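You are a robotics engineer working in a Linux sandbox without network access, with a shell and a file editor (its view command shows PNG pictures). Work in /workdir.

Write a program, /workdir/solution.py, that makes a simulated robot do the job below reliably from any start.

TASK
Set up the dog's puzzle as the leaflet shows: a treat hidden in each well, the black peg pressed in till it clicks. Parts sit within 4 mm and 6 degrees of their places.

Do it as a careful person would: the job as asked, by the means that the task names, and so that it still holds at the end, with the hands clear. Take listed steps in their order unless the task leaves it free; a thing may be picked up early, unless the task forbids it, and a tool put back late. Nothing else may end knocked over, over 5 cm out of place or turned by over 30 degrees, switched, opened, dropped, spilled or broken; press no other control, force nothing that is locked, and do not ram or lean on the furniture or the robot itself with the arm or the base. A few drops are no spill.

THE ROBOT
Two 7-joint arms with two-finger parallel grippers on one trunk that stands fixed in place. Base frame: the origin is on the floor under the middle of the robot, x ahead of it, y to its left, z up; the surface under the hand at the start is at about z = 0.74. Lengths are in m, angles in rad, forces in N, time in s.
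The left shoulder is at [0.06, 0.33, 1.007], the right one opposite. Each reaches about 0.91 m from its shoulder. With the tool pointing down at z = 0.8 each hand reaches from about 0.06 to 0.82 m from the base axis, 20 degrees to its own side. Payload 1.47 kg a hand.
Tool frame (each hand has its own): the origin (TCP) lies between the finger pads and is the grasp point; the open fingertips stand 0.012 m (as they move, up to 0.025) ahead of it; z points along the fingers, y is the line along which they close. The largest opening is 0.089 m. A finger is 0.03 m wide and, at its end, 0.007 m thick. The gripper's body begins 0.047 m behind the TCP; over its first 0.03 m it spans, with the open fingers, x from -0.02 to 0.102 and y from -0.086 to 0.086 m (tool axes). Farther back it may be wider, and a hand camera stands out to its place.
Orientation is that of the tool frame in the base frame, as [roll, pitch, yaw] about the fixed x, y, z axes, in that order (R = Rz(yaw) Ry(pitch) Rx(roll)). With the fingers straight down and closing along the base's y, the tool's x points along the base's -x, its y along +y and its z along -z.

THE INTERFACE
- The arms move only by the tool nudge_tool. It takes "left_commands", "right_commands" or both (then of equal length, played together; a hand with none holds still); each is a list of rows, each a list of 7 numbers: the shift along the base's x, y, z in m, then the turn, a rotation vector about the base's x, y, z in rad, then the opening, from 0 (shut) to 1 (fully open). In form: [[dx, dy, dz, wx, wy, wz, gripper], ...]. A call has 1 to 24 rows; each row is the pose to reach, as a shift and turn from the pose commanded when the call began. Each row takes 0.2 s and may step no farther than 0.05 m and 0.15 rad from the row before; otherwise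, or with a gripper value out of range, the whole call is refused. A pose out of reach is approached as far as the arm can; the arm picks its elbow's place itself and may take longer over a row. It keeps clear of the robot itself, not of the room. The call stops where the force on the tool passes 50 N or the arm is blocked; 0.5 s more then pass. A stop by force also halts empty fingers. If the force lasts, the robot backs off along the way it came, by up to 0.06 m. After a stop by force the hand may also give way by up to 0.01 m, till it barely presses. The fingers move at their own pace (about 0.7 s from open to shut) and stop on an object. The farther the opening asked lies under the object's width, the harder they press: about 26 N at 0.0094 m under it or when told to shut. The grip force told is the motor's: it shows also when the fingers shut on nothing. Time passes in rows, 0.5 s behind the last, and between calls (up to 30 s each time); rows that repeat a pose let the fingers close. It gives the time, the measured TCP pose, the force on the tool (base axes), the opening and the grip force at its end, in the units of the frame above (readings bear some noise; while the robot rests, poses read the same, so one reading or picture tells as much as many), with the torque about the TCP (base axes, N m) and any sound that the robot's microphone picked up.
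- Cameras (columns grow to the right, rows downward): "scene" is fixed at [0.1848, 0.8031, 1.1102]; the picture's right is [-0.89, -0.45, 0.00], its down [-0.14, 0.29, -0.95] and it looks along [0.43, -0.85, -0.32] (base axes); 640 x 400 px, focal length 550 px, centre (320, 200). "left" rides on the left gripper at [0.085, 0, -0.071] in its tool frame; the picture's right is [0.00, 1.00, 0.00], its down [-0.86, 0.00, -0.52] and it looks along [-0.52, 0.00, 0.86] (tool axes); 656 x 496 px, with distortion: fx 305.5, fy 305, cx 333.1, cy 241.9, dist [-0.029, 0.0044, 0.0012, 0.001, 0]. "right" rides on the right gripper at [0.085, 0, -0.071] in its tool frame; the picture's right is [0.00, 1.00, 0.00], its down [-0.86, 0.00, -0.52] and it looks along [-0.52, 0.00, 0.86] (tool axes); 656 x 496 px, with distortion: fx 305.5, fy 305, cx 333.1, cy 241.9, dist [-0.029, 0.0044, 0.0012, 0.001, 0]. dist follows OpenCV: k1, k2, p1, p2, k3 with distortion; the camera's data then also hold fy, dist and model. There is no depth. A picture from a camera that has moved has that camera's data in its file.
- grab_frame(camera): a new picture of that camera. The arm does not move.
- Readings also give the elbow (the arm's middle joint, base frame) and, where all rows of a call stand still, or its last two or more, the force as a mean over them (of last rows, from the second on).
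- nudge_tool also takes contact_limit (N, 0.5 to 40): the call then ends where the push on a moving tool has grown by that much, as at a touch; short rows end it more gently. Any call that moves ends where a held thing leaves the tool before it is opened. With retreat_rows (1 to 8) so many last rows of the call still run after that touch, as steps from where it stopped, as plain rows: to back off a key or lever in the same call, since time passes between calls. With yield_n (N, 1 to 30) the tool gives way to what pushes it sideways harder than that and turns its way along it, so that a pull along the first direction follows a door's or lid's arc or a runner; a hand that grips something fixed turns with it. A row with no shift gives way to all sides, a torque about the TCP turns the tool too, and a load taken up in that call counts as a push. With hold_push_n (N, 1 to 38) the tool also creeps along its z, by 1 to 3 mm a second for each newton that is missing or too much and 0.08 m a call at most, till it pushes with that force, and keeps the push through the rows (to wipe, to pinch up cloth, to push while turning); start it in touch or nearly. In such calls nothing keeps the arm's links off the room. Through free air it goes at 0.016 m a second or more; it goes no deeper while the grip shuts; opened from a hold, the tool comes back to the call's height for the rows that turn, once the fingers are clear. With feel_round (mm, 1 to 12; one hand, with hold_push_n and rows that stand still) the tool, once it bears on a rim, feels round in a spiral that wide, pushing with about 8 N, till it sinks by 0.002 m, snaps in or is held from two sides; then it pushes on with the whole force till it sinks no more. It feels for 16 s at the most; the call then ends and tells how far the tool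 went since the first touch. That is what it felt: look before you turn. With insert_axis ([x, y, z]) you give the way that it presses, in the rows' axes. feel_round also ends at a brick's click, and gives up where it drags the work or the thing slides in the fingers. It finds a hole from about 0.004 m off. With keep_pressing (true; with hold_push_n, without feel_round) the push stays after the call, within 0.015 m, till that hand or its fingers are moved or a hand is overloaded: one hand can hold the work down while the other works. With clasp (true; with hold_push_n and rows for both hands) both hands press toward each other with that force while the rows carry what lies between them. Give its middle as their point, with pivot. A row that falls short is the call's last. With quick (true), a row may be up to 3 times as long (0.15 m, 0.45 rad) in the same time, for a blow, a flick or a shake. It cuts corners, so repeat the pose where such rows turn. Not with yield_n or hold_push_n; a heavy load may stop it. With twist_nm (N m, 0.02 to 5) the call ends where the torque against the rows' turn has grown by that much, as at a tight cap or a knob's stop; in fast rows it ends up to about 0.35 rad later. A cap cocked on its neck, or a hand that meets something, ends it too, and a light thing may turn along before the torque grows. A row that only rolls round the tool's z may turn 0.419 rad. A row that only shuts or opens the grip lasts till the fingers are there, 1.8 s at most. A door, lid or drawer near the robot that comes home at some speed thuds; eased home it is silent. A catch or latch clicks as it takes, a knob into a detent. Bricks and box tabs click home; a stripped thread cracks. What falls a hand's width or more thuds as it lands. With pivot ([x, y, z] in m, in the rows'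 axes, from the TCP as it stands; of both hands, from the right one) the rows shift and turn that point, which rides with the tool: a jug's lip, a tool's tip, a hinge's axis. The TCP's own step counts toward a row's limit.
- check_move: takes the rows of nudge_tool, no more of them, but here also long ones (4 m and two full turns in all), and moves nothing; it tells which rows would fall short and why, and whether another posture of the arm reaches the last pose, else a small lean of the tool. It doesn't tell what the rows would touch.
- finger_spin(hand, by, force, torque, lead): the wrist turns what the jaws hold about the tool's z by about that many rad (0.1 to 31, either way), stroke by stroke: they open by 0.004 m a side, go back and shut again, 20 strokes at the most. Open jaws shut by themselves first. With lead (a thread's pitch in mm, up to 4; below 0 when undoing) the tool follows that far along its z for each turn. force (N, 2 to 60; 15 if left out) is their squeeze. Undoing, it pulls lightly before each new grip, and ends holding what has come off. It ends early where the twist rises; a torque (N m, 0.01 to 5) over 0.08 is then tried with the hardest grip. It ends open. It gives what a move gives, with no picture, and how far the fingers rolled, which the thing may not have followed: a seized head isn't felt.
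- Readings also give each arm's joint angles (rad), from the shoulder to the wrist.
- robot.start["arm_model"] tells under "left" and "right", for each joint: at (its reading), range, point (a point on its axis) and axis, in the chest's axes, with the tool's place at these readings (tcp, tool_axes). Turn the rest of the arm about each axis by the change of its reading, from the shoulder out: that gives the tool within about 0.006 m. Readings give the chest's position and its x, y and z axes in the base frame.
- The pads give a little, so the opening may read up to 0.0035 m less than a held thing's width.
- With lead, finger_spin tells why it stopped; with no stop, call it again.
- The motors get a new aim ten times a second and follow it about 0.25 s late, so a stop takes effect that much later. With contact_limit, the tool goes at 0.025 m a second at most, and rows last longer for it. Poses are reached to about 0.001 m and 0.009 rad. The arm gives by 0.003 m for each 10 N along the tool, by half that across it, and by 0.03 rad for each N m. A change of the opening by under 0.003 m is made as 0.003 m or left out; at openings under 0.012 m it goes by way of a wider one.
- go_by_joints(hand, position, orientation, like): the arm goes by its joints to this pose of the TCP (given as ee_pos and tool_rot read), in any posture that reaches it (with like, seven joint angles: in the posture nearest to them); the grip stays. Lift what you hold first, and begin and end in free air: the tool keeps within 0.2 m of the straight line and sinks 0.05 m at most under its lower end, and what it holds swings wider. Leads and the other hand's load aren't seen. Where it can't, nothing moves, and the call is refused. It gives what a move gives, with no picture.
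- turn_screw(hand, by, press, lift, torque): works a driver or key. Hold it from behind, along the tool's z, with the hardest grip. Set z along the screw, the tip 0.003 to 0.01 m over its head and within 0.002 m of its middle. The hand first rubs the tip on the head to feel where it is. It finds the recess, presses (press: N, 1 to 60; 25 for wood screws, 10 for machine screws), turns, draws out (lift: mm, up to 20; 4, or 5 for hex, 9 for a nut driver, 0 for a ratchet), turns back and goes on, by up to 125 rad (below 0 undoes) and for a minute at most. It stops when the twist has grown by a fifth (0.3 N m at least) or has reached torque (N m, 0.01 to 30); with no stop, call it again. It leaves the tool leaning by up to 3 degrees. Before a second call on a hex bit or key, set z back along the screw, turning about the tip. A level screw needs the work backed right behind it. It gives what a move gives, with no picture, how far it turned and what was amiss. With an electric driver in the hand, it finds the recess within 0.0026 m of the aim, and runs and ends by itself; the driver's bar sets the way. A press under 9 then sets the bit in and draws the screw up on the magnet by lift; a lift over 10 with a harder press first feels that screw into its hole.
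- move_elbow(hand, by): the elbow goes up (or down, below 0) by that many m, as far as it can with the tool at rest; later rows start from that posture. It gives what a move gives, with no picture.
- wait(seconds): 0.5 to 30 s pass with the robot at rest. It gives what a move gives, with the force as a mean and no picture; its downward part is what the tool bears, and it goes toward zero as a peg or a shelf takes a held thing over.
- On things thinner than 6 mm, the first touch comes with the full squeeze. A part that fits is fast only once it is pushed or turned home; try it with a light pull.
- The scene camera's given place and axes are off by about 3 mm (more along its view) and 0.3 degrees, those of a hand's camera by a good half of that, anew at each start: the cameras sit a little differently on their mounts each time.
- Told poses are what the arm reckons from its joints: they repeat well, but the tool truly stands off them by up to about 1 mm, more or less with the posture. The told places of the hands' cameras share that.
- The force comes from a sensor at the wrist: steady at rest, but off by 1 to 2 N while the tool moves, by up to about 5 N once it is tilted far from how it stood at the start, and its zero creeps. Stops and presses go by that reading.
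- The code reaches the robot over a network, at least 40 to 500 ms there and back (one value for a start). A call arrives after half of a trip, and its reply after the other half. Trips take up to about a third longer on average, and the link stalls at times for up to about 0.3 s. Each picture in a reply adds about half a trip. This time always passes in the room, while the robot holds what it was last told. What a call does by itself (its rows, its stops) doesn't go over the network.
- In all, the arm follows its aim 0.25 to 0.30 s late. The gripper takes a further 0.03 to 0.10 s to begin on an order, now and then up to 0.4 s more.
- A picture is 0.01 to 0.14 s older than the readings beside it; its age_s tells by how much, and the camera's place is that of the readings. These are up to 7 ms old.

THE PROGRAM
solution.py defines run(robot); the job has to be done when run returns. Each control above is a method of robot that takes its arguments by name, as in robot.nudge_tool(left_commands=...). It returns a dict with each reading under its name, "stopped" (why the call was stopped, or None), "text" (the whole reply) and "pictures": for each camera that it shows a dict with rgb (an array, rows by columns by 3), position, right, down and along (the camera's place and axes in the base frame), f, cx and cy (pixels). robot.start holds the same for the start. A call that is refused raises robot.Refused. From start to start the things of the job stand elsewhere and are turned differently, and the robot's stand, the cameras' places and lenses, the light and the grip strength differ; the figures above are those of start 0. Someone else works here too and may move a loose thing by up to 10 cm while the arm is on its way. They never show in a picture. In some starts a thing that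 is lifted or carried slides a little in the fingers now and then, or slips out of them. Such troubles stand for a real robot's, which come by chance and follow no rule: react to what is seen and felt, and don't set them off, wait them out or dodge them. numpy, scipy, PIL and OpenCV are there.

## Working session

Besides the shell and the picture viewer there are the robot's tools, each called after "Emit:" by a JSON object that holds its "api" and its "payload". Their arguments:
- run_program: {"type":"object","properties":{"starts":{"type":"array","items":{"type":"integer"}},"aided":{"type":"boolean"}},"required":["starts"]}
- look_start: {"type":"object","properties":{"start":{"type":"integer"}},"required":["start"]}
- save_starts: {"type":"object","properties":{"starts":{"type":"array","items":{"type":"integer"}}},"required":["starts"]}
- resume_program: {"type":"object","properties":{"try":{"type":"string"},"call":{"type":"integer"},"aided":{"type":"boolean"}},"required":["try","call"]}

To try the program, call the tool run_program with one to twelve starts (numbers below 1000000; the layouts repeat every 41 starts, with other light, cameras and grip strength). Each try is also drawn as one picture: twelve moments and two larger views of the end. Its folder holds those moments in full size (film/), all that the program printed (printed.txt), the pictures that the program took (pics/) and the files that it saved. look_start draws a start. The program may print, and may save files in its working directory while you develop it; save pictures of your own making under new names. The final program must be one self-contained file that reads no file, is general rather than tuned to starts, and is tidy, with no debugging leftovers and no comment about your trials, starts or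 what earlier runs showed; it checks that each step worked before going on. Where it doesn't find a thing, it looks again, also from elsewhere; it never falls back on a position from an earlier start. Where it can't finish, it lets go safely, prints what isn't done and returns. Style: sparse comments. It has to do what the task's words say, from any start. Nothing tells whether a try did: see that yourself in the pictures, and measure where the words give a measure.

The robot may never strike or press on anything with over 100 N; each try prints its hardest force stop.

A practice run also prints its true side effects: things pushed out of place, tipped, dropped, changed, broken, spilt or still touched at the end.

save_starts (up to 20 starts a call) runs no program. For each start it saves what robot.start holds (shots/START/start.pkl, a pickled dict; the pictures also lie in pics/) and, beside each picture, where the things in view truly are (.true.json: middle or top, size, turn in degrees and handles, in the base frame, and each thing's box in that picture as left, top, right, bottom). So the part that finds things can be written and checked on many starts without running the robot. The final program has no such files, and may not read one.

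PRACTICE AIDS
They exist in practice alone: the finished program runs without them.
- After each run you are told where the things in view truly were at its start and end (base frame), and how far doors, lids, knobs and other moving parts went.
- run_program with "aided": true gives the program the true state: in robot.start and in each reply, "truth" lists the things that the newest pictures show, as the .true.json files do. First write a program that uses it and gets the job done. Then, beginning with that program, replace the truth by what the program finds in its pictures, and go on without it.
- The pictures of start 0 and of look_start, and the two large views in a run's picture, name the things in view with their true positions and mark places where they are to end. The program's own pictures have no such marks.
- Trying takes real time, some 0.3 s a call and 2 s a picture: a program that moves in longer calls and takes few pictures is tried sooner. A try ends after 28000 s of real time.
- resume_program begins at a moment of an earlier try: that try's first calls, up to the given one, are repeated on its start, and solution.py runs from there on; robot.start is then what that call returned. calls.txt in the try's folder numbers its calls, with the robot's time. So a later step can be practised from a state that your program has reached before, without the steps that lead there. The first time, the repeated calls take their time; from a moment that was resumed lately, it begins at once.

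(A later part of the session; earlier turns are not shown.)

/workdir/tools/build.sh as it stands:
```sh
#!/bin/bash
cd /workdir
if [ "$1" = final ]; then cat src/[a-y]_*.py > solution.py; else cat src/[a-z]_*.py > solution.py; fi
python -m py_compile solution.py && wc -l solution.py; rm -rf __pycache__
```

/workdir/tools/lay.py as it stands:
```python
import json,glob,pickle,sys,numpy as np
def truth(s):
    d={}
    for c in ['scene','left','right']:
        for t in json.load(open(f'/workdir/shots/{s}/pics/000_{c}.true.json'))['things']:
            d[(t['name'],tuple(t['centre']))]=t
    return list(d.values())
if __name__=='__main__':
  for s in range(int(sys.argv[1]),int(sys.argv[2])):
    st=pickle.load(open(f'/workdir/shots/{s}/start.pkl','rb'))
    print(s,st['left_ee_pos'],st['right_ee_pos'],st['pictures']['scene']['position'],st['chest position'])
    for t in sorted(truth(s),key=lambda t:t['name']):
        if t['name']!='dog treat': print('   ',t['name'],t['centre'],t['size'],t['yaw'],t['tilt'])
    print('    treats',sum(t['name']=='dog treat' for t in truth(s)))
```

```bash
cd /workdir; cat src/f_scene.py src/g_motion.py
```

```text
# ---------------------------------------------------------------- what is where

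SURE = {"treat": 0.4, "slider": 0.45, "lid": 0.5, "peg": 0.3, "block": 0.5}
# How far a thing may shift and turn in the fingers, along and about the tool's axes.
PLAY = {"slider": (0.003, 0.001, 0.003, 0.03, 0.04, 0.03), "lid": (0.003, 0.001, 0.003, 0.03, 0.04, 0.03),
        "peg": (0.0015, 0.0007, 0.0015, 0.02, 0.015, 0.02)}


def new_treat():
    return Thing("treat", "treat", "brown")


def in_channel(pose):
    """Whether a slider at this pose on the board lies in the channel, which then sets its height and turn."""
    x, y, z = pose[:3, 3] / MM
    square = lean(pose) < 0.1 and abs(wrap(heading(pose[:3, 0]), PI)) < 0.2
    return z < FLOOR + 6 and (abs(y - CHANNEL_Y) < 12 if x < 65 else square and abs(y - CHANNEL_Y) < 6)


class Scene:
    def __init__(self):
        self.board = Thing("board", "board", "timber")
        self.leaflet = Thing("leaflet", "leaflet", "paper")
        self.block = Thing("peg block", "block", "brown")
        self.peg = Thing("peg", "peg", "black")
        self.sliders = {c: Thing(c + " slider", "slider", c) for c in CHANNEL_WELLS}
        self.lids = {c: Thing(c + " lid", "lid", c) for c in ROUND_WELLS}
        self.parts = [*self.sliders.values(), *self.lids.values(), self.peg]
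        self.treats, self.dish = [], []
        self.riding = {}        # what lies on the board, with its pose there

    def things(self, *but):
        every = [self.board, self.leaflet, self.block, *self.parts, *self.treats]
        return [thing for thing in every if thing.T is not None and thing not in but]

    def heights(self, *but):
        return Heights(self.things(*but))

    def solids(self, *but):
        return [piece for thing in self.things(*but) for piece in thing.solid()]

    def look(self, arm):
        view = arm.look()
        if self.board.T is not None:
            view.wood = view.mask(self.board.solid())
        return view

    def point(self, at, z):
        return apply(self.board.T, MM * np.array([*at, z]))

    def over_board(self, p):
        return (abs(apply(inverse(self.board.T), p)[:2]) < (0.15, 0.095)).all()

    def lookalikes(self, thing):
        """The pieces of other things that have this one's colour."""
        if thing.kind == "lid":
            return [apply(self.board.T, piece) for piece in ring_pieces(ROUND_WELLS[thing.colour])]
        return self.solids(thing, self.leaflet, *self.parts) if thing.kind == "treat" else []

    def isolate(self, thing, view, T):
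        """The picture without the things that may hide part of this one or be taken for it."""
        eye, middle = view.T[:3, 3], apply(T, thing.middle)
        pieces = [piece for piece in self.solids(thing, self.board, self.leaflet)
                  if norm(piece.mean(0) - eye) < norm(middle - eye)]
        if self.over_board(middle) and lean(T) < 0.1 and T[2, 3] < TABLE_Z + (FLOOR + 4) * MM:
            pieces += [apply(self.board.T, rail) for rail in RAILS]
        return view.without(pieces + self.lookalikes(thing))

    def record(self, thing, T):
        thing.T, thing.missing = T, False
        self.riding.pop(thing, None)
        if self.over_board(thing.centre):
            pose = inverse(self.board.T) @ T
            if thing.kind == "slider" and in_channel(pose):
                pose = on_board((pose[0, 3] / MM, CHANNEL_Y), FLOOR)
            self.riding[thing], thing.T = pose, self.board.T @ pose

    def set_board(self, T):
        self.board.T = T
        for thing, pose in self.riding.items():
            thing.T = T @ pose

    def track_board(self, view):
        view = view.without(self.solids(self.board, self.leaflet))
        spread = (0.004, 0.004, 0.0007, 0.001, 0.001, 0.02)
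        T = fit(self.board, levelled(self.board.T), [view], spread, (10, 6, 3, 3))[0]
        moved = norm(T[:2, 3] - self.board.T[:2, 3]) > 0.002
        self.board.missing = support(self.board, T, view) < (0.42 if moved else 0.25)
        if not self.board.missing:
            self.set_board(T)
        return not self.board.missing

    def seek_board(self, view):
        score, T = spot_board(view)
        if score > 0.6:
            self.set_board(T)
        return score > 0.6 and self.track_board(view)

    def check_board(self, view):
        if not self.track_board(view):
            raise Trouble("the board is not where it was")

    def note(self, view, but=None):
        """Records the loose things that the picture shows on the table."""
        table = view.without(self.solids(self.block, *self.parts, *self.treats))
        for thing in self.parts + [self.block]:
            if thing in self.riding or thing is but:
                continue
            for score, T in spot(thing, table)[:1]:
                moved = thing.T is not None and 0.01 < norm(apply(T, thing.middle) - thing.centre) < 0.13
                if score > thing.score or (moved and score > SURE[thing.kind] + 0.15):
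                    thing.score, thing.T = score, T
        table = view.without(self.solids(*self.treats))
        for treat in [treat for treat in self.treats if treat is not but and treat not in self.riding]:
            if in_sight(treat, treat.T, table) == 1 and overlap(treat, treat.T, [table]) < 0.1:
                self.treats.remove(treat)
        for score, T in spot(new_treat(), table):
            same = [treat for treat in self.treats if norm(treat.T[:2, 3] - T[:2, 3]) < 0.018]
            if not same and score > 0.5:
                same = [new_treat()]
                self.treats += same
            if same and score > same[0].score:
                same[0].score, same[0].T = score, T

    def note_stray(self, views):
        """Records a treat on the board, where only its shape and height tell it from the wood."""
        ground, best = Heights([self.board, *self.riding]), (0.1, None)
        browns = [cv2.blur(view.colour("brown") * ~view.without(self.solids(self.board, *self.parts)).hidden, (11, 11))
                  for view in views]
        for level in (FLOOR, 39, 46):
            top = self.board.T @ on_board((0, 0), level + TREAT_HEIGHT)
            scores, yaws, (places, *_) = zip(*(squares(view, top, (150, 95)) for view in views))
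            P = apply(top, places)
            scores = np.array(scores) * [view.sample(brown, view.project(P)) > 0.7 for view, brown in zip(views, browns)]
            agreed = np.median(scores, 0) * (abs(ground.under(P) + TREAT_HEIGHT * MM - top[2, 3]) < 0.008)
            i, j = np.unravel_index(agreed.argmax(), agreed.shape)
            if agreed[i, j] > best[0]:
                yaw = yaws[scores[:, i, j].argmax()][i, j]
                best = (agreed[i, j], top @ frame(places[i, j] - TREAT_HEIGHT * MM * UP, UP * yaw))
        if best[1] is not None:
            self.treats.append(new_treat())
            self.record(self.treats[-1], best[1])

    def holds_treat(self, view, colour):
        plane = self.board.T @ on_board(WELLS[colour], WELL_FLOOR + TREAT_HEIGHT)
        scores, _, places = squares(view, plane, (7, 7))
        return scores[norm(places) < 0.0072].max() > 0.19

    def lid_shows(self, view, lid):
        """Whether the lid's colour fills its place and nothing but its ring around that."""
        solid, at = lid.solid(self.board.T @ LID_HOMES[lid.colour]), ROUND_WELLS[lid.colour]
        shown = ~view.without(self.solids(lid, self.board, self.leaflet)).hidden
        inside = view.mask(solid) & shown
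        ring, around = (apply(self.board.T, lathe((r, FLOOR), at=at)) for r in (34, 50))
        beside = view.mask([around]) & ~view.mask(solid + [ring], 4) & shown
        colour = view.colour(lid.colour)
        return colour[inside].sum() - 3 * colour[beside].sum() > 0.6 * inside.sum() > 100

    def sight(self, thing, view):
        """Measures a thing that should show in the picture; tells whether it does."""
        if thing.kind == "treat" and thing in self.riding:
            top = frame(UP * TREAT_HEIGHT * MM)
            scores, yaws, places = squares(view, thing.T @ top, (8, 8))
            k = np.unravel_index(scores.argmax(), scores.shape)
            seen, T = scores[k] > 0.1, thing.T @ frame(places[k], UP * yaws[k])
        else:
            about = frame(thing.centre)
            turn = 0 if thing in self.riding else {"slider": PI / 2, "peg": PI, "treat": PI / 4}.get(thing.kind, 0)
            starts = [about @ frame(w=UP * by) @ inverse(about) @ thing.T for by in {0, turn}]
            if thing.kind == "peg":     # its shadow may pass for its outline
                starts = [frame(by * np.cross(UP, T[:3, 2])) @ T for T in starts for by in (0, -0.004, 0.004)]
            score, T = best_fit(thing, starts, [self.isolate(thing, view, thing.T)], FLAT, (12, 8, 5, 3, 3))
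            seen = score > SURE[thing.kind]
        if seen:
            self.record(thing, T)
        thing.missing = not seen
        return seen

    def measure(self, thing, near, views):
        """Measures a thing that lies near a point, however it is turned; tells whether it is there."""
        starts = carve(thing, [view.without(self.lookalikes(thing)) for view in views], near)
        middle, reaches = apply(starts[0], thing.middle), (16, 12, 8, 5, 3, 3)
        views = [self.isolate(thing, view, starts[0]) for view in views]
        below = frame((*middle[:2], Heights([self.board]).under(middle)))
        score, level = best_fit(thing, [below] + [below @ T for T in resting_poses(thing)], views, LEVEL, reaches)
        better, askew = best_fit(thing, starts + [level], views, LOOSE, reaches[1:])
        on_bare_table = apply(askew, thing.points)[:, 2].min() < TABLE_Z + 0.002 and score > 0.6
        score, T = (better, askew) if better > score + (0.25 if on_bare_table else 0.08) else (score, level)
        if score > SURE[thing.kind]:
            self.record(thing, T)
            thing.score = 1.0
        return score > SURE[thing.kind]

    def sight_load(self, arm, view):
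        """Measures how the held thing sits in the fingers."""
        thing = arm.load
        if thing.kind not in PLAY:
            return
        about = view.tool @ frame(grip_point(thing, arm.held))
        looks = Thing("peg", "peg", "dark") if thing.kind == "peg" else thing     # it mirrors the wood's colour
        T, share = fit(looks, view.tool @ arm.held, [view.without(self.lookalikes(thing))], PLAY[thing.kind],
                       (14, 10, 6, 4, 3, 2), about)
        if share > 0.45:
            arm.held = inverse(view.tool) @ T
        thing.T = arm.tool @ arm.held

    def offset(self, thing, home):
        """A thing's shift from a pose on the board, in the board's axes."""
        return (inverse(self.board.T @ home) @ thing.T)[:3, 3]


# ---------------------------------------------------------------- getting about

class Mover(Scene):
    def __init__(self, robot):
        super().__init__()
        self.robot = robot
        self.left, self.right = self.arms = Arm(robot, "left"), Arm(robot, "right")
        self.left.other, self.right.other = self.right, self.left
        self.random, self.setbacks = np.random.default_rng(0), 0

    def by_nearness(self, point):
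        return sorted(self.arms, key=lambda arm: norm(point - arm.shoulder))

    def route(self, arm, ends, height, heights, opening, q=None, start=None, then=None, loads=None):
        """Rehearses crossings to the ends and the paths that follow them; returns costs, paths and joints."""
        direct = cruise(arm.pose if start is None else start, ends, height)
        q = np.broadcast_to(arm.q if q is None else q, (len(direct), 7))
        paths = variants(direct, arm.shoulder)
        whole = paths if then is None else np.concatenate([paths, np.concatenate([then] * 3)], 1)
        loads = np.zeros((len(direct), 1, 3)) if loads is None else loads
        cost, q = arm.rehearse(np.concatenate([q] * 3), whole, heights, opening, np.concatenate([loads] * 3))
        best = cost.reshape(3, -1).argmin(0) * len(direct) + np.arange(len(direct))
        # After a setback, other ways than the cheapest get their turn.
        variety = 0.4 * min(max(self.setbacks - 1, 0), 3) * self.random.random(len(best))
        return cost[best] + variety, paths[best], q[best]

    def go(self, arm, ends, extra=0.0):
        """Takes the empty hand to the cheapest of the ends."""
        ends, heights = arm.unwound(ends), self.heights()
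        cost, paths, _ = self.route(arm, ends, TABLE_Z + 0.12, heights, arm.width)
        if not np.isfinite(cost).any():
            raise Trouble("the %s hand found no way" % arm.side)
        berth = heights.berth(ends[:, None, :3] + np.vstack(hand_points(arm.width)) @ tool_axes(ends).swapaxes(1, 2))
        best = (cost + extra + 10 * (berth < 0.03)).argmin()
        arm.move(paths[best], 0.04)
        if abs(arm.q[2]) > 0.45 and berth[best] > 0.08:
            arm.swing_to(arm.pose)

    def park(self, arm):
        aside = np.array([0.36, 0.46 * np.sign(arm.shoulder[1]), 1.0])
        if norm(arm.pose[:3] - aside) > 0.01:
            try:
                self.go(arm, [(*aside, yaw, 0, 0) for yaw in np.linspace(-1.5, 1.5, 7)])
            except Trouble:
                arm.rise(max(aside[2] - arm.pose[2], 0))
                arm.swing_to(np.r_[aside, 0, 0, 0])
            arm.parked_q = arm.q
        if norm(arm.pose[:3] - aside) > 0.01:
            raise Trouble("the %s hand could not get out of the way" % arm.side)

    def view_of(self, arm, point, distance, turn=None, slant=0.0):
        """A picture of the point, about so far slanted from above and so turned from the arm's outward direction."""
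        self.park(arm.other)
        outward = heading(np.array(point) - arm.shoulder)
        turns, insistence = np.r_[np.linspace(-2, 2, 9), turn or 0], 0.2 if turn is None else 3
        ends = np.array([(0, 0, 0, outward + by, tilt, 0) for by in turns for tilt in (-0.25, 0, 0.2, 0.4, 0.6, 0.8)])
        angle = CAMERA_PITCH - 0.13
        sight = tool_axes(ends) @ (-np.sin(angle), 0, np.cos(angle))
        ends[:, :3] = point - distance * sight - tool_axes(ends) @ CAMERA
        blocked = self.heights().gap(point - np.linspace(0.025, 0.1, 16)[:, None] * sight[:, None]) < 0
        arm.width = arm.widest
        astray = insistence * abs(ends[:, 3] - outward - turns[-1])
        self.go(arm, ends, 3 * abs(ends[:, 4] + slant - angle) + 3 * blocked + astray)
        return self.look(arm)

    def approaches(self, arm, thing, heights, shift=None):
        """Grasps, with the cost, path and joints of getting over each and of lifting or shifting from there."""
        poses = arm.unwound(grasps(thing, heights))
        if not len(poses):
            return poses, np.zeros(0), None, None
        overs = raised(poses, 0.05)
        ends = poses if shift is None else poses + np.r_[shift, 0, 0, 0]
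        then = np.concatenate([line(overs, poses, 4), line(poses, ends, 1 if shift is None else 8),
                               line(ends, raised(ends, 0.05), 1)], 1)
        cost, paths, joints = self.route(arm, overs, TABLE_Z + 0.11, heights, grip_of(thing)[2], then=then)
        return poses, cost + abs(poses[:, 4:]) @ (1.5, 6), paths, joints

    def delivery(self, arm, thing, places, starts, heights):
        """The cheapest way on from one of the starts, each (cost, pose, joints, held): cost, index, place and path."""
        steep = 3 * (thing.kind == "peg")       # seen from above, its head hides its shaft
        ways = sorted(((start[0] + place.cost + 1.5 * abs(end[4]) + steep * (end[4] > 0.6), i, place, end)
                       for i, start in enumerate(starts) for place in places
                       for end in arm.unwound(place.tools(thing, start[3])) if -0.75 < end[4] < 1.0),
                      key=lambda way: way[0])
        best = (np.inf, None, None, None)
        for first in range(0, len(ways), 200):
            cost, index, owners, ends = map(np.array, zip(*ways[first:first + 200]))
            if cost[0] + 0.8 >= best[0]:
                break
            _, poses, joints, helds = map(np.array, zip(*(starts[i] for i in index)))
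            low = [lowest(thing, held, way).min() for held, way in zip(helds, line(poses, ends, 4))]
            loads = np.array([apply(held, thing.points[::5]) for held in helds])
            more, paths, _ = self.route(arm, ends, TABLE_Z + CARRY - np.array(low), heights,
                                        grip_of(thing)[1] + 0.006, joints, poses, loads=loads)
            k = (cost + more).argmin()
            if cost[k] + more[k] < best[0]:
                best = (cost[k] + more[k], index[k], owners[k], paths[k])
        return best

    def plan(self, thing, places, arms=None):
        """The best way to bring the thing to one of the places: cost, arm, path to the thing and grasp."""
        heights, best = self.heights(thing), (np.inf, None, None, None)
        for arm in arms or self.by_nearness(thing.centre):
            if best[0] < 3:
                break
            poses, cost, paths, joints = self.approaches(arm, thing, heights)
            usable = np.flatnonzero(np.isfinite(cost))
            starts = [(cost[k], paths[k, -1], joints[k], inverse(tool_frame(poses[k])) @ thing.T) for k in usable]
            total, i, _, _ = self.delivery(arm, thing, places, starts, heights)
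            if total < best[0]:
                best = (total, arm, paths[usable[i]], poses[usable[i]])
        return best

    def free_spots(self, thing, arm):
        """Clear places on the table, handiest for the arm first."""
        heights, ring = self.heights(thing), lathe((0, 0), (25, 0), (50, 0), (70, 0), sides=16)
        spots = np.array([(x, y, TABLE_Z) for x in np.arange(0.3, 0.8, 0.03) for y in np.arange(-0.54, 0.5, 0.03)])
        clear = heights.gap(spots[:, None] + ring, True) > -0.001
        for point in self.dish:
            clear &= norm(spots[:, :2] - point[:2]) > 0.11
        spots = spots[clear]
        handy = norm(spots[:, :2] - arm.shoulder[:2] * (1, 0.8) - (0.47, 0))
        chosen = []
        for spot_at in spots[np.argsort(handy)]:
            if all(norm(spot_at - other) > 0.1 for other in chosen):
                chosen.append(spot_at)
        return chosen[:3]

    def stages(self, thing, place):
        """Places on the table from which the thing can be brought to its place, at the cost of that."""
        was, stages = thing.T, []
        around = np.arange(12) * PI / 6
        # Let go at a slant, a tipped part falls back on its foot; failing that, it is laid where there is room.
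        slants = {0.75: 0, 0.95: 0.7, 2.1: 6} if tipped(thing) else {}
        for arm in self.by_nearness(thing.centre):
            for spot_at in self.free_spots(thing, arm):
                for turn in [leaning(yaw, PEG_LEAN) for yaw in around] if thing.kind == "peg" else [np.eye(4)]:
                    thing.T = frame(spot_at) @ resting(thing, turn)
                    cost = self.plan(thing, [place], [arm])[0]
                    stages.append(Place(thing.T, cost=cost))
                    stages += [Place(thing.T @ leaning(yaw, by), cost=cost + slants[by])
                               for by in slants for yaw in around]
                thing.T = was
                if thing.kind == "peg" and min(stage.cost for stage in stages) < 5:
                    return stages
        return stages
```

```bash
cd /workdir; cat src/h_job.py
```

```text
# ---------------------------------------------------------------- looking round

LOOKOUTS = [(0.45, 0.22), (0.78, 0.22), (0.78, -0.3), (0.45, -0.35), (0.55, -0.05), (0.4, 0.42), (0.6, -0.52)]


class Seeker(Mover):
    def __init__(self, robot):
        super().__init__(robot)
        self.filled = set()
        self.views = [arm.look(robot.start) for arm in self.arms]
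        self.leaflet.T = spot_leaflet(self.views)
        self.board.T = max(map(spot_board, self.views), key=lambda pair: pair[0])[1]

    def lookouts(self, first=()):
        for point, distance in [*first, *(((x, y, TABLE_Z), 0.36) for x, y in LOOKOUTS)]:
            try:
                yield self.view_of(self.by_nearness(np.array(point))[0], point, distance)
            except Trouble:
                continue

    def handiest(self, point):
        """The arm that is at work near the point, or else the nearer one."""
        busy = [arm for arm in self.arms if norm(point - arm.pose[:3]) < 0.2 and self.setbacks < 2]
        return (busy + self.by_nearness(point))[0]

    def survey(self):
        views = list(self.views)
        for arm in self.arms:
            self.park(arm)
        self.find_board()
        for arm in (self.right, self.left):
            self.calibrate(arm)
        for view, arm in zip(views, self.arms):
            view.remount(arm.mount)
            self.note(view)
        for view in self.lookouts():
            views.append(view)
            self.note(view)
            sure = all(thing.score > SURE[thing.kind] + 0.1 for thing in self.parts + [self.block])
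            if sure and len(self.treats) >= len(WELLS):
                break
        T = spot_leaflet(views)
        if T is not None:
            self.leaflet.T = fit(self.leaflet, T, views, (0.02, 0.02, 0, 0, 0, 0.05))[0]
        self.dish = [treat.centre for treat in self.treats]

    def find_board(self):
        if not any(map(self.seek_board, self.lookouts([] if self.board.T is None else [(self.board.centre, 0.33)]))):
            raise Trouble("the board was not found")

    def calibrate(self, arm):
        views = [self.view_of(arm, self.point((0, 0), FLOOR), 0.23, turn, slant)
                 for turn, slant in ((-1.5, 0), (0, 0.6), (0, 0), (1.5, 0))]
        mount, match = calibrate(self.board, views)
        if match < 0.55:
            raise Trouble("the board could not be measured")
        arm.mount = mount
        self.check_board(views[2])

    def locate(self, thing):
        """Finds a thing that has been moved or has fallen, however it lies."""
        first = [] if thing.T is None else [(np.r_[thing.centre[:2], TABLE_Z + 0.02], d) for d in (0.24, 0.36)]
        self.riding.pop(thing, None)
        thing.T = None
        for view in self.lookouts(first):
            clear = view.without(self.solids(self.board) + self.lookalikes(thing))
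            points = [there[:3, 3] for level in (0, FLOOR) for there, _ in glimpses(thing, clear, level, 0.008)
                      if self.over_board(there[:3, 3]) == bool(level)]
            if thing.kind == "lid" and self.lid_shows(view, thing):
                points.append(self.point(ROUND_WELLS[thing.colour], FLOOR))
            for point in sorted(points, key=lambda p: norm(p - view.T[:3, 3]))[:3]:
                if self.examine(thing, point + 0.012 * UP):
                    return
        raise Trouble("the %s was not found" % thing.name)

    def examine(self, thing, point):
        """Measures a thing from above and from two sides; tells whether it is there."""
        arm = self.handiest(point)
        views = [self.view_of(arm, point, 0.2, *way) for way in ((-1.3, 0.65), (0, 0), (1.3, 0.65))]
        return self.measure(thing, point, views)

    def check_well(self, colour):
        point = self.point(WELLS[colour], FLOOR)
        view = self.view_of(self.handiest(point), point, 0.17)
        self.check_board(view)
        if self.holds_treat(view, colour):
            self.filled.add(colour)
        return colour in self.filled

    def unaccounted(self):
        return len(self.treats) + len(self.filled) < len(WELLS)

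    def empty_wells(self, p, within):
        away = {c: norm(self.point(at, FLOOR)[:2] - p[:2]) for c, at in WELLS.items() if c not in self.filled}
        return [colour for colour in sorted(away, key=away.get) if away[colour] < within]

    def count_treats(self):
        """Looks for the treats that are not accounted for: in the wells, on the board and on the table."""
        lost = [treat for treat in self.treats if treat.missing]
        for treat in lost:
            self.treats.remove(treat)
            self.riding.pop(treat, None)
        for treat in lost:
            for colour in self.empty_wells(treat.centre, 0.15):
                if self.unaccounted():
                    self.check_well(colour)
        if not self.unaccounted():
            return
        spots = [np.r_[treat.centre[:2], TABLE_Z + 0.03] for treat in lost]
        spots += [self.point(at, FLOOR) for at in ((-90, -30), (0, 100), (90, -30))]
        views = []
        for view in self.lookouts([(point, 0.24) for point in spots]):
            views.append(view)
            self.note(view)
            if self.unaccounted() and len(views) == len(spots):
                self.note_stray(views[-3:])
            if not self.unaccounted():
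                return
        for colour in self.empty_wells(self.board.centre, 0.2):
            self.check_well(colour)
        for treat in lost:
            if self.unaccounted():      # let go right over a well and seen nowhere else
                self.filled.update(self.empty_wells(treat.centre, 0.012))


# ---------------------------------------------------------------- taking and setting down

# How far over its place, in mm, a thing is just clear of the board.
CLEAR = {"treat": 9, "slider": 13, "lid": 11, "peg": 13}


def holds(arm, thing):
    return arm.opening > max(arm.width + 0.0018, (GRIPS[thing.kind][1] - 7) * MM)


class Handler(Seeker):
    def take(self, arm, thing, path, grasp):
        """Closes the fingers on the thing."""
        _, width, opening, _ = grip_of(thing)
        self.park(arm.other)
        arm.width = opening
        arm.move(path, 0.04)
        view = self.look(arm)
        if thing in self.riding:
            self.check_board(view)
        if not self.sight(thing, view):
            raise Trouble("the %s is not where it was" % thing.name)
        self.note(view, thing)
        poses = grasps(thing, self.heights(thing), grasp[3])
        poses[:, 3] = grasp[3] + wrap(poses[:, 3] - grasp[3])
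        change = norm((poses - grasp) / (0.02, 0.02, 0.02, 0.5, 0.12, 0.1))
        if not len(poses) or change.min() > 1:
            raise Trouble("the %s has shifted" % thing.name)
        grasp = poses[change.argmin()]
        arm.move([raised(grasp, 0.045), raised(grasp, 0.022)], 0.015)
        arm.follow([grasp], 0.004, contact_limit=4)
        thing.missing = True
        if norm(arm.pose[:3] - grasp[:3]) > 0.003:
            raise Trouble("the fingers did not get down to the %s" % thing.name)
        arm.grip(GENTLE if thing.kind == "treat" else 0)
        if not holds(arm, thing) or arm.opening > width + (0.008 if thing.kind == "treat" else 0.0025):
            raise Trouble("the fingers did not close on the %s" % thing.name)
        held = inverse(arm.tool) @ thing.T
        if thing.kind == "treat":
            held = held @ frame(w=UP * wrap(np.arctan2(-held[1, 0], held[1, 1]), PI / 2))
        arm.load, arm.held, thing.missing = thing, frame((0, -grip_point(thing, held)[1], 0)) @ held, False
        self.riding.pop(thing, None)

    def carry(self, arm, path, step=0.03, **options):
        """Moves with a load; tells whether the tool got to the end."""
        arrived = arm.follow(path, step, **options)
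        thing = arm.load
        thing.T = arm.tool @ arm.held
        if not arrived:
            arm.grip(arm.width)
        if not holds(arm, thing):
            arm.load, thing.missing = None, True
            raise Trouble("the %s slipped out of the fingers" % thing.name)
        return arrived

    def release(self, arm):
        thing, arm.load = arm.load, None
        self.record(thing, arm.tool @ arm.held)
        arm.grip(arm.opening + 0.007)
        arm.rise(0.06)

    def hover(self, arm, places):
        """Carries the load over the handiest of the places and measures both; returns the place and the tool's goal."""
        thing = arm.load
        for _ in range(2):
            _, _, place, path = self.delivery(arm, thing, places, [(0, arm.pose, arm.q, arm.held)], self.heights(thing))
            if place is None:
                raise Trouble("there is no way to bring the %s" % thing.name)
            if not self.carry(arm, [*path[:CROSSING.stop], raised(path[-1], (CLEAR[thing.kind] + 22) * MM)]):
                raise Trouble("the %s hand was held up" % arm.side)
            view = self.look(arm)
            self.sight_load(arm, view)
            if not place.board or self.track_board(view):
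                return place, place.tools(thing, arm.held, path[-1][3])
            self.carry(arm, [raised(arm.pose, 0.16)])
            if not self.seek_board(self.look(arm)):
                break
        raise Trouble("the board is not where it was")

    def set_down(self, arm, places):
        thing = arm.load
        place, goal = self.hover(arm, places)
        clear = CLEAR[thing.kind] * MM if place.board else 0.008
        for attempt in range(3):
            self.carry(arm, [raised(goal, arm.pose[2] - goal[2]), raised(goal, clear)], 0.01)
            self.carry(arm, [raised(goal, 0 if place.board else -0.001)], 0.002, contact_limit=4)
            tight = thing.kind in ("peg", "lid") or (thing.kind == "slider" and attempt)
            if place.board and tight and arm.pose[2] - goal[2] > 0.003:
                arm.push(8, 3, feel_round=4)
                self.carry(arm, [raised(arm.pose, max(goal[2] - arm.pose[2], 0))], 0.003)
            if arm.pose[2] - goal[2] < (0.003 if place.board else 0.007):
                return self.release(arm)
            self.carry(arm, [raised(arm.pose, goal[2] + clear + 0.02 - arm.pose[2])], 0.005)
            view = self.look(arm)
            self.sight_load(arm, view)
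            if place.board:
                self.check_board(view)
            goal = place.tools(thing, arm.held, goal[3])
        raise Trouble("the %s would not go down" % thing.name)

    def bring(self, thing, place):
        """Brings a thing to a place, by way of the table where one grasp won't do; returns the arm."""
        for _ in range(3):
            if thing.T is None or thing.missing:
                self.locate(thing)
            places = [place]
            cost, arm, path, grasp = self.plan(thing, places)
            if cost > 6:
                stages = self.stages(thing, place)
                staged = self.plan(thing, [stage for stage in stages if stage.cost < cost - 1])
                if staged[0] < cost:
                    places, (cost, arm, path, grasp) = stages, staged
            if arm is None:
                break
            self.take(arm, thing, path, grasp)
            if not self.carry(arm, [raised(arm.pose, 0.03)], 0.005, contact_limit=8):
                self.release(arm)
                break
            if thing.kind == "peg":
                self.sight_load(arm, self.look(arm))
            self.set_down(arm, places)
            if places[0] is place:
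                return arm
            thing.missing = lean(thing.T) > 0.1 and thing.kind != "peg"
        thing.missing = True
        raise Trouble("there is no way to bring the %s" % thing.name)

    def back_off(self):
        """Sets down what is held and lifts the hands clear."""
        for arm in self.arms:
            thing = arm.load
            if thing:
                turns = [leaning(k * PI / 4, PEG_LEAN) for k in range(8)] if thing.kind == "peg" else [np.eye(4)]
                try:
                    self.set_down(arm, [Place(frame(at) @ T) for at in self.free_spots(thing, arm) for T in turns])
                except Trouble:
                    if arm.load:
                        arm.follow([raised(arm.pose, TABLE_Z - arm.pose[2])], 0.003, contact_limit=4)
                        self.release(arm)
                thing.missing = True
            if arm.pose[2] < TABLE_Z + 0.11:
                if arm.width < arm.opening - 0.003:
                    arm.grip(arm.opening + 0.008)
                arm.rise(TABLE_Z + 0.12 - arm.pose[2])


# ---------------------------------------------------------------- the leaflet's steps

class Job(Handler):
    def __init__(self, robot):
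        super().__init__(robot)
        self.locked, self.covered = False, set()

    def fill(self, wells):
        """Drops a treat into one of the wells, the farthest first so that none is carried over a full one."""
        self.count_treats()
        empty = [colour for colour in wells if colour not in self.filled]
        if not empty:
            return
        if not self.treats:
            raise Trouble("there is no treat left")
        treat = min(self.treats, key=lambda treat: (treat not in self.riding, norm(treat.centre - self.board.centre)))
        if treat not in self.riding and all(norm(treat.centre - p) > 0.006 for p in self.dish):
            treat.missing = not self.examine(treat, treat.centre)
            if treat.missing:
                raise Trouble("a treat is not where it was")
        colour = max(empty, key=lambda colour: norm(self.point(WELLS[colour], FLOOR) - treat.centre))
        self.bring(treat, Place(TREAT_DROPS[colour], self.board, PI / 2))
        treat.missing = True
        if not self.check_well(colour):
            raise Trouble("no treat shows in the %s well" % colour)
        self.treats.remove(treat)
        self.riding.pop(treat)

    def entered(self, slider):
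        return not slider.missing and slider in self.riding and in_channel(self.riding[slider])

    def slide(self, slider):
        home = SLIDER_HOMES[slider.colour]
        for _ in range(5):
            if slider.T is None or slider.missing:
                self.locate(slider)
            if not self.entered(slider):
                self.bring(slider, Place(on_board(BAY, FLOOR), self.board, PI))
            elif abs(self.offset(slider, home)[0]) > 0.002:
                self.shift(slider, home)
            else:
                return
        raise Trouble("the %s is not in its place" % slider.name)

    def shift(self, slider, home):
        """Moves a slider along the channel by its knob."""
        heights, way = self.heights(slider), -self.offset(slider, home)[0] * self.board.T[:3, 0]
        for arm in sorted(self.arms, key=lambda arm: arm is not self.handiest(slider.centre)):
            poses, cost, paths, _ = self.approaches(arm, slider, heights, way)
            if np.isfinite(cost).any():
                break
        else:
            raise Trouble("there is no way to shift the %s" % slider.name)
        self.take(arm, slider, paths[cost.argmin()], poses[cost.argmin()])
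        slider.T = arm.tool @ arm.held
        way = np.r_[self.board.T[:2, :2] @ -self.offset(slider, home)[:2], 0.0005, 0, 0, 0]
        for part in line(arm.pose, arm.pose + way, 3)[0]:
            if not self.carry(arm, [part], 0.005, contact_limit=6):
                break
        self.release(arm)
        view = self.view_of(arm, slider.centre, 0.16)
        self.check_board(view)
        if not self.sight(slider, view):
            raise Trouble("the %s does not show in the channel" % slider.name)

    def peg_in_hole(self):
        """Looks straight down for the peg's round head over the hole."""
        point = self.point(PEG_HOLE, PEG_LOOSE + PEG_LENGTH)
        view = self.view_of(self.handiest(point), point, 0.15)
        self.check_board(view)
        loose = self.board.T @ on_board(PEG_HOLE, PEG_LOOSE)
        score, T = best_fit(self.peg, [loose], [self.isolate(self.peg, view, loose)], LEVEL, (10, 6, 4, 3))
        if score < 0.55 or norm(T[:2, 3] - loose[:2, 3]) > 0.004:
            return False
        self.record(self.peg, loose)
        return True

    def lock(self):
        near = self.peg.T is not None and norm(self.peg.centre[:2] - self.point(PEG_HOLE, 0)[:2]) < 0.04
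        if not (near and self.peg_in_hole()):
            self.peg.missing |= near
            self.bring(self.peg, Place(PEG_DROP, self.board))
            if not self.peg_in_hole():
                raise Trouble("the peg is not in its hole")
        self.press(self.handiest(self.peg.centre))

    def press(self, arm):
        """Presses the peg home with the shut fingers."""
        ends = np.array([(0, 0, 0, yaw, tilt, 0) for yaw in np.arange(12) * PI / 6 for tilt in TILTS[:5]])
        tip = np.c_[-0.013 * (ends[:, 4] > 0), 0 * ends[:, 4], 0 * ends[:, 4] + fingertip(0)]
        top = self.point(PEG_HOLE, PEG_LOOSE + PEG_LENGTH)
        ends[:, :3] = top + 0.018 * UP - (tool_axes(ends) @ tip[..., None])[..., 0]
        arm.width = 0
        self.go(arm, ends, 6 * ends[:, 4])
        arm.follow([raised(arm.pose, -0.031)], 0.003, contact_limit=3)

        def standing():
            """How far the peg, felt by the fingers, stands above its home."""
            return apply(arm.tool, hand_points(0)[0])[:, 2].min() - top[2] + (PEG_LOOSE - PEG_HOME) * MM

        if standing() > (FLOOR - PEG_HOME - 3) * MM:
            self.peg.T = None
            raise Trouble("the peg stands beside its hole")
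        heard = False
        for force in (14, 26, 34, 38):
            if standing() > 0.003:
                heard |= arm.push(force, 8, yield_n=2)
        if standing() > 0.003:
            arm.follow([raised(arm.pose, -0.014)], 0.001, yield_n=2)
        left = standing()
        arm.rise(0.06)
        if not (abs(left) < 0.0025 or (heard and abs(left) < 0.004)):
            raise Trouble("the peg did not click in")
        self.record(self.peg, self.board.T @ on_board(PEG_HOLE, PEG_HOME))
        self.locked = True

    def cover(self, lid):
        view = self.look(self.bring(lid, Place(LID_HOMES[lid.colour], self.board)))
        self.check_board(view)
        self.record(lid, self.board.T @ LID_HOMES[lid.colour])
        if not self.lid_shows(view, lid):
            lid.missing = True
            raise Trouble("the %s does not sit in its ring" % lid.name)
        self.covered.add(lid)

    def inspect(self):
        """Looks the board over once more and marks the parts that are not in their places."""
        for x in (-70, 70):
            point = self.point((x, 0), FLOOR)
            view = self.view_of(self.handiest(point), point, 0.2)
            self.check_board(view)
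            for part in [*self.sliders.values(), *self.lids.values()]:
                if (self.riding[part][0, 3] < -0.03) != (x < 0):
                    continue
                if part.kind == "slider":
                    self.sight(part, view)
                elif not self.lid_shows(view, part):
                    part.missing = True
                    self.covered.remove(part)

    def insist(self, step, *args):
        for self.setbacks in range(8):
            try:
                if self.board.missing:
                    self.find_board()
                return step(*args)
            except (Trouble, self.robot.Refused) as trouble:
                print("Trying again:", trouble)
                self.back_off()
        raise Trouble("too many setbacks")

    def undone(self):
        """The steps still to do, in the leaflet's order."""
        steps = []
        if not self.filled >= set(CHANNEL_WELLS):
            steps.append(("treats in the channel", self.fill, CHANNEL_WELLS))
        for slider in self.sliders.values():
            if not self.entered(slider) or abs(self.offset(slider, SLIDER_HOMES[slider.colour])[0]) > 0.003:
                steps.append((slider.name, self.slide, slider))
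        if not self.locked:
            steps.append(("peg", self.lock))
        if not self.filled >= set(ROUND_WELLS):
            steps.append(("treats in the ringed wells", self.fill, ROUND_WELLS))
        for lid in self.lids.values():
            if lid not in self.covered:
                steps.append((lid.name, self.cover, lid))
        return steps

    def work(self):
        self.insist(self.survey)
        for _ in range(24):
            if not self.undone():
                self.insist(self.inspect)
            if not self.undone():
                return
            self.insist(*self.undone()[0][1:])


def run(robot):
    job = Job(robot)
    try:
        job.work()
    except (Trouble, robot.Refused) as trouble:
        print("Stopped:", trouble)
    for arm in job.arms:
        try:
            job.back_off()
            job.park(arm)
        except (Trouble, robot.Refused) as trouble:
            print("The %s hand stays where it is:" % arm.side, trouble)
    left = [step[0] for step in job.undone()]
    print("Not done: " + ", ".join(left) if left else "The puzzle is set up.")
```

```bash
cd /workdir; cp -r src old/src6; tools/build.sh final; cp solution.py old/solution_ctx8.py; cat tools/sim.py | head -80; cat tools/bystanders.py; cat tools/lg.sh; (time python tools/sim.py "[0,1,2,3,4,7]") 2>&1 | tail -30
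```

```text
1736 solution.py
"""Kinematic dry run of the whole job with perfect perception."""
import os; os.environ['OMP_NUM_THREADS']=os.environ['OPENBLAS_NUM_THREADS']='1'
import vis
from vis import *
from plantest import world, truth, warp
import pickle,time,io,contextlib
cv2.setNumThreads(1)
class Stub:
    def __init__(s,arm): s.T=arm.tool@NOM; s.tool=arm.tool; s.told=s.T
    def remount(s,m): pass
    def without(s,*a): return s
class Bot:
    Refused=RuntimeError
    def __init__(s,st): s.start=st; s.state={k:v for k,v in st.items() if k.startswith(('left','right'))}; s.n=0; s.bad=[]; s.t=0; s.H=None; s.last=np.zeros(3); s.berth={False:(999,''),True:(999,'')}
    def put(s,a,q,T):
        s.state[a.side+'_joint angles']=q.tolist(); s.state[a.side+'_ee_pos']=T[:3,3].tolist(); s.state[a.side+'_tool_rot']=Rotation.from_matrix(T[:3,:3]).as_euler('xyz').tolist()
    def nudge_tool(s,**k):
        side='left' if 'left_commands' in k else 'right'; a=getattr(s.job,side); q=a.q[None]; s.n+=1; stopped=None
        for r in k[side+'_commands']:
            T=frame(a.aim[:3,3]+r[:3]); T[:3,:3]=frame(w=r[3:6])[:3,:3]@a.aim[:3,:3]; s.t+=.2
            pose=np.r_[T[:3,3],heading(T[:3,1])+PI/2,np.arctan2(T[2,0],-T[2,2]),-np.arcsin(T[2,1])]
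            q=a.solve(q,pose[None],3)
            if s.H is None: s.H=Heights([s.job.leaflet])
            P=np.vstack([*hand_points(s.state[side+'_opening'])]+([apply(a.held,a.load.points)] if a.load else []))
            b=float(s.H.berth(apply(T,P))); flat=norm(T[:2,3]-s.last[:2])>.008; s.last=T[:3,3]
            s.berth[flat]=min(s.berth[flat],(round(b*1000),a.load.kind if a.load else ''))
            if (q[0]<a.range[:,0]).any() or (q[0]>a.range[:,1]).any() or norm(a.kinematics(q)[0][0]-T[:3,3])>.004:
                s.bad.append((s.n,side,q[0].round(2))); q=np.clip(q,*a.range.T)
        s.put(a,q[0],T); w=r[6]*a.widest; s.t+=1
        was=s.state[side+'_opening']
        near=[t for t in s.job.things() if t.kind in GRIPS and norm(grip_point(t)-T[:3,3])<.03]
        if a.load: w=max(w,was)
        elif near and was>.025: w=max(w,GRIPS[near[0].kind][1]*MM)
        s.state[side+'_opening']=w
        return dict(s.state,stopped=stopped,heard='snap')
    def go_by_joints(s,hand,position,orientation,like):
        a=getattr(s.job,hand); T=frame(position); T[:3,:3]=Rotation.from_euler('xyz',orientation).as_matrix()
        pose=np.r_[T[:3,3],heading(T[:3,1])+PI/2,np.arctan2(T[2,0],-T[2,2]),-np.arcsin(T[2,1])]
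        s.put(a,a.solve(np.array(like)[None],pose[None],8)[0],T); s.t+=2; return dict(s.state,stopped=None)
def scatter(J,rng):
    J.board.T=frame((rng.uniform(.44,.63),rng.uniform(-.18,.03),.74),UP*rng.uniform(-PI,PI))
    J.leaflet.T=frame((rng.uniform(.83,.88),rng.uniform(-.1,0),.74))
    J.block.T=frame((.707,-.323,.74)); taken=[(J.block.T[:2,3],.036)]
    def free(p,r):
        b=abs(apply(inverse(J.board.T),np.r_[p,.74])[:2])-(.15,.095)
        return norm(np.maximum(b,0))>r+.02 and all(norm(p-c)>r+s+.015 for c,s in taken) and not (p[0]>J.leaflet.T[0,3]-r-.03 and abs(p[1]-J.leaflet.T[1,3])<.21+r+.02)
    def draw(lo,hi,r):
        while True:
            p=rng.uniform(lo,hi)
            if free(p,r): taken.append((p,r)); return p
    D=frame((*draw((.62,.15),(.74,.31),.08),.744),UP*rng.uniform(-2,-1.3))
    for t,(x,y) in zip(J.treats,[(x,y) for x in (-.045,0,.045) for y in (-.023,.023)]): t.T=D@frame((x,y,0),UP*rng.uniform(-.4,.4))
    for t in J.lids.values(): t.T=frame((*draw((.40,.05),(.93,.5),.028),.74))
    for t in J.sliders.values(): t.T=frame((*draw((.38,-.5),(.87,-.08),.038),.74),UP*rng.uniform(-PI,PI))
    J.peg.T=frame((*draw((.42,-.5),(.81,0),.03),.74))@resting(J.peg,leaning(rng.uniform(-PI,PI),PEG_LEAN))
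class Dry(Job):
    def look(s,arm): return Stub(arm)
    def track_board(s,v): return True
    seek_board=track_board
    def note(s,v,but=None): pass
    def sight(s,t,v,spread=None):
        s.record(t,t.T)
        if t not in s.asked and t not in s.riding and s.rng.random()<s.chance: s.asked.add(t); t.missing=True; return False
        return True
    def sight_load(s,a,v): pass
    def holds_treat(s,v,c): return any(norm(t.centre[:2]-s.point(WELLS[c],0)[:2])<.01 for t in s.treats)
    def lid_shows(s,v,l): return norm((s.true if l.T is None else l.T)[:2,3]-s.point(ROUND_WELLS[l.colour],0)[:2])<.01
    def count_treats(s):
        for t in s.treats: t.missing=False
    def locate(s,t):
        s.true=t.T; Seeker.locate(s,t)
    def measure(s,t,p,views): s.record(t,s.true if t.T is None else t.T); return True
    def peg_in_hole(s):
        p=s.point(PEG_HOLE,PEG_LOOSE+PEG_LENGTH); s.view_of(s.handiest(p),p,.15); return norm(s.peg.centre[:2]-p[:2])<.01
    def plan(s,t,places,arms=None):
        r=Mover.plan(s,t,places,arms)
        if not arms: s.notes.append(t.kind[0]+('%s%.1f'%(r[1].side[0].upper(),r[0]) if r[1] else 'XX'))
        return r
def dry(seed,chance=0.3):
    s=seed%20; W=world(s); bot=Bot(W.robot.start); J=Dry(bot); bot.job=J; J.rng=np.random.default_rng(seed); J.asked=set(); J.chance=chance; J.notes=[]
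from runs import *
for d in sorted(glob.glob('/workdir/runs/'+sys.argv[1])):
    if not os.path.exists(d+'/looks.pkl'): continue
    R=Run(os.path.basename(d)); seen={}
    for k,l in enumerate(R.L,1):
        for t in l['truth'] or []: seen.setdefault(t['name'],[]).append((k,*t['centre'],t['yaw'],t['tilt']))
    out=[]
    for n,s in seen.items():
        if any(w in n for w in ('slider','lid','dog treat','locking')) and 'cup' not in n: continue
        s=np.array(s); dd=norm(s[:,1:4]-s[0,1:4])*1000
        if dd.max()>1.5 or 'leaf' in n: out.append('%s %.0fmm%s last %d/%d'%(n,dd.max(),' at look %d'%s[np.argmax(dd>1.5),0] if dd.max()>1.5 else '',s[-1,0],len(R.L)))
    print(os.path.basename(d),'; '.join(out))
#!/bin/bash
# lg.sh run from to
awk -v a=$2 -v b=$3 '/^#/{n=substr($1,2)+0} n>=a&&n<=b' /workdir/runs/$1/log.txt | grep -v "track_board\|swing_to\| park<" | sed -e "s/{'contact_limit': \([0-9]*\)}/c\1/" -e 's/  */ /g' -e 's/stopped in row [0-9]* ([a-z]* hand): //' | cut -c1-${4:-175}
0 tL1.9 tL1.3 tL0.8 tL1.6 tL1.4 sR0.8 sR0.8 sR0.7 sR1.4 pR7.8 pR4.5 pR4.2 tL1.5 tL0.8 tL0.6 lL0.8 lL0.5 lL0.9 lL4.6 lL6.3 lL6.6 B[(10, ''), (10, '')] n221 cpu74  
1 tL1.9 tL1.5 tL1.8 tL1.4 sR0.7 sR0.7 sR2.3 pR5.2 tL1.0 tL1.2 tL0.7 tL0.4 lL0.9 lL0.9 lL1.5 B[(76, ''), (105, 'slider')] n194 cpu37  
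2 tL1.7 tL1.3 tL1.5 tL1.3 tL1.8 sR0.9 sR0.6 sR2.1 sR0.9 pR4.0 pR4.1 tL1.1 tL0.5 tL0.9 tL0.4 tL0.9 lL0.6 lL0.8 lL0.5 lL0.8 B[(75, ''), (81, '')] n215 cpu48  
3 tL1.9 tL1.3 tL1.1 tL0.8 tL1.4 sR0.5 sR1.4 sR1.4 sR0.7 pXX pR6.1 pXX pR5.0 pXX pR4.9 pXX pR4.8 pXX pR4.8 pXX pR5.9 pR5.2 tL0.9 tL0.9 tL0.3 tL0.8 lL0.6 lL1.8 lL0.8 B[(37, ''), (48, '')] n262 cpu126  ['Trying again: there is no way to bring the peg']
4 tL1.9 tL1.3 tL1.4 sR1.0 sR0.7 sR1.3 sR0.9 pXX pR6.2 pR4.1 pR4.3 tL1.3 tL0.7 tL0.7 lL1.3 lL0.9 lL5.4 B[(63, 'slider'), (82, '')] n211 cpu59  
7 tL1.9 tL1.0 tL1.4 sR0.7 sR0.8 sR1.4 sR0.7 pR7.5 pR5.6 pR7.3 pR5.4 pR4.6 tL0.9 tL0.9 tL0.9 lL0.7 lL0.7 lL0.5 lL3.1 lL3.4 B[(21, ''), (23, '')] n224 cpu77  

real	3m46.051s
user	7m0.329s
sys	0m2.399s
```

```bash
cd /workdir; sed -n 80,140p tools/sim.py; cat tools/plantest.py | head -60; cat tools/vis.py | head -30; nproc
```

```text
    s=seed%20; W=world(s); bot=Bot(W.robot.start); J=Dry(bot); bot.job=J; J.rng=np.random.default_rng(seed); J.asked=set(); J.chance=chance; J.notes=[]
    for a,b in zip([J.board,J.leaflet,J.block,*J.parts],[W.board,W.leaflet,W.block,*W.parts]): a.T=b.T; a.score=1
    J.treats=W.treats
    if seed>=20 or any(t.T is None for t in J.parts) or len(J.treats)!=6:
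        J.treats=[new_treat() for _ in range(6)]; scatter(J,J.rng)
    J.views=[Stub(a) for a in J.arms]
    vis.calibrate=lambda b,v:(np.zeros(6),1); vis.spot_leaflet=lambda v:None; vis.glimpses=lambda t,*a:[(J.true,1)]
    return J
def play(seed):
    import importlib; keep=vis.glimpses,vis.spot_leaflet
    t0=time.process_time(); J=dry(seed); out=io.StringIO(); bot=J.robot
    follow=Arm.follow
    def soft(a,path,step=.03,**o):
        if o.get('contact_limit')==3: path=[raised(a.pose,-.028)]
        return follow(a,path,step,**o)
    Arm.follow=soft; vis.Job_=vis.Job; vis.Job=lambda r:J
    try:
        with contextlib.redirect_stdout(out): vis.run(bot)
    finally: Arm.follow=follow; vis.Job=vis.Job_; vis.glimpses,vis.spot_leaflet=keep
    lines=[l for l in out.getvalue().splitlines() if 'not where it was' not in l and 'is set up' not in l]
    return '%d %s B%s n%d cpu%.0f %s %s'%(seed,' '.join(J.notes),list(bot.berth.values()),bot.n,time.process_time()-t0,bot.bad[:2] or '',lines[:3]+lines[-1:] if len(lines)>4 else lines or '')
Dry.__mro__
if __name__=='__main__':
    from multiprocessing import Pool
    seeds=eval(sys.argv[1])
    for o in Pool(2).imap(play,seeds): print(o,flush=True)
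from vis import *
from lay import truth
import pickle,time
class Fake:
    Refused=RuntimeError
    def __init__(s,st): s.start=st
def world(s):
    J=Job(Fake(pickle.load(open(f'/workdir/shots/{s}/start.pkl','rb'))))
    V=[a.look(J.robot.start) for a in J.arms]
    J.leaflet.T=spot_leaflet(V)
    by={t.name:t for t in [*J.sliders.values(),*J.lids.values(),J.block]}; by['puzzle board']=J.board
    for t in sorted(truth(s),key=lambda t:t['name']=='locking peg'):
        T=frame([*t['centre'][:2],t['foot_top_z'][0]],UP*np.radians(t['yaw']))
        if t['name'] in by: by[t['name']].T=T
        if t['name']=='dog treat': J.treats.append(Thing('treat','treat','brown')); J.treats[-1].T=T
        if t['name']=='locking peg':
            f=[x for v in V for x in spot(J.peg,v.without(J.board.solid())) if norm(apply(x[1],J.peg.middle)-t['centre'])<.03]
            J.peg.T=f[0][1] if f else frame([*t['centre'][:2],.74])@resting_poses(J.peg)[1]
    J.dish=[t.centre for t in J.treats]
    for a in J.arms: warp(a,np.array([.36,.46*np.sign(a.shoulder[1]),1,0,0,0])); a.parked_q=a.q
    return J
def warp(a,pose):
    q=a.q[None]
    for p in line(a.pose,pose,30)[0]: q=a.solve(q,p[None],3,.3)
    a.q=q[0]; a.pose=pose
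def targets(J):
    B=J.board
    for t,w in zip(sorted(J.treats,key=lambda t:t.T[1,3]),[*CHANNEL_WELLS.values(),*ROUND_WELLS.values()]): yield t,Place(on_board(w,FLOOR-5),B,PI/2),None
    for c,t in J.sliders.items(): yield t,Place(on_board(BAY,FLOOR),B,PI),on_board(CHANNEL_WELLS[c],FLOOR)
    yield J.peg,Place(on_board(PEG_HOLE,FLOOR-12),B),on_board(PEG_HOLE,1)
    for c,t in J.lids.items(): yield t,Place(on_board(ROUND_WELLS[c],FLOOR-7),B),on_board(ROUND_WELLS[c],FLOOR-7)
if __name__=='__main__':
  for s in range(int(sys.argv[1]),int(sys.argv[2])):
    J=world(s); out=[]; t0=time.time()
    for t,pl,end in targets(J):
        c,arm,path,g=J.plan(t,[pl])
        out.append(t.kind[0]+('%s%.1f/%.1f'%(arm.side[0].upper(),c,g[4]) if g is not None else 'XX'))
        if c>6:
            st=J.stages(t,pl); r=J.plan(t,st) if st else [np.inf]
            out.append('(%d %.1f %.1f)'%(len(st),min([x.cost for x in st]+[99]),r[0]))
        if t.kind=='slider':
            t.T=pl.pose(); out.append('>%.1f'%min(J.approaches(a,t,J.heights(t),-J.offset(t,end)[0]*J.board.T[:3,0])[1].min() for a in J.arms))
        t.T=None if end is None else J.board.T@end
    print(s,' '.join(out),'%.0fs'%(time.time()-t0),flush=True)
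import sys,json,glob,os
sys.path.insert(0,'/workdir/tools')
import cam
exec(compile(''.join(open(f).read() for f in sorted(glob.glob('/workdir/src/[a-y]_*.py'))),'/workdir/solution.py','exec'))
NOM=np.eye(4); NOM[:3,:3]=np.array([[0,1,0],[-.856,0,-.517],[-.517,0,.856]]).T; NOM[:3,3]=[0.0847,0,-0.0702]
def view(path,opening=.0888,grey=None,mount=np.zeros(6)):
    p=cam.load(path); T=frame(p['position']); T[:3,:3]=np.array([p['right'],p['down'],p['along']]).T
    return View(p,T@inverse(NOM),opening,mount,grey)
def draw(v,items=(),crop=None,size=400,hand=True):
    im=np.clip(v.rgb[:,:,::-1]*125,0,255).astype(np.uint8); M=np.array([[1.,0,0],[0,1,0]])
    if crop is not None:
        c,h=crop; s=size/(2*h); M=np.array([[s,0,size/2-s*c[0]],[0,s,size/2-s*c[1]]]); im=cv2.warpAffine(im,M,(size,size),flags=cv2.INTER_CUBIC)
    im=np.ascontiguousarray(im)
    if hand:
        for k in cv2.findContours(v.hidden.astype(np.uint8),cv2.RETR_LIST,1)[0]: cv2.polylines(im,[(k[:,0]*M[0,0]+M[:,2]).astype(np.int32)],True,(0,160,255),1)
    for th,T in items:
        for c,sd,ps in th.outlines:
            P,n=v.outline([apply(T,p) for p in ps],.0007)
            for u in v.project(P)*M[0,0]+M[:,2]:
                if 0<=u[0]<im.shape[1]-1 and 0<=u[1]<im.shape[0]-1: im[int(u[1]+.5),int(u[0]+.5)]=(255,255,255)
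    return im
def sheet(ims,cols,name='a'):
    ims=list(ims); ims+=[ims[0]*0]*(-len(ims)%cols)
    cv2.imwrite(f'/workdir/view/{name}.png',np.vstack([np.hstack(ims[i:i+cols]) for i in range(0,len(ims),cols)]))
np.set_printoptions(precision=2,suppress=True,linewidth=200)
2
```

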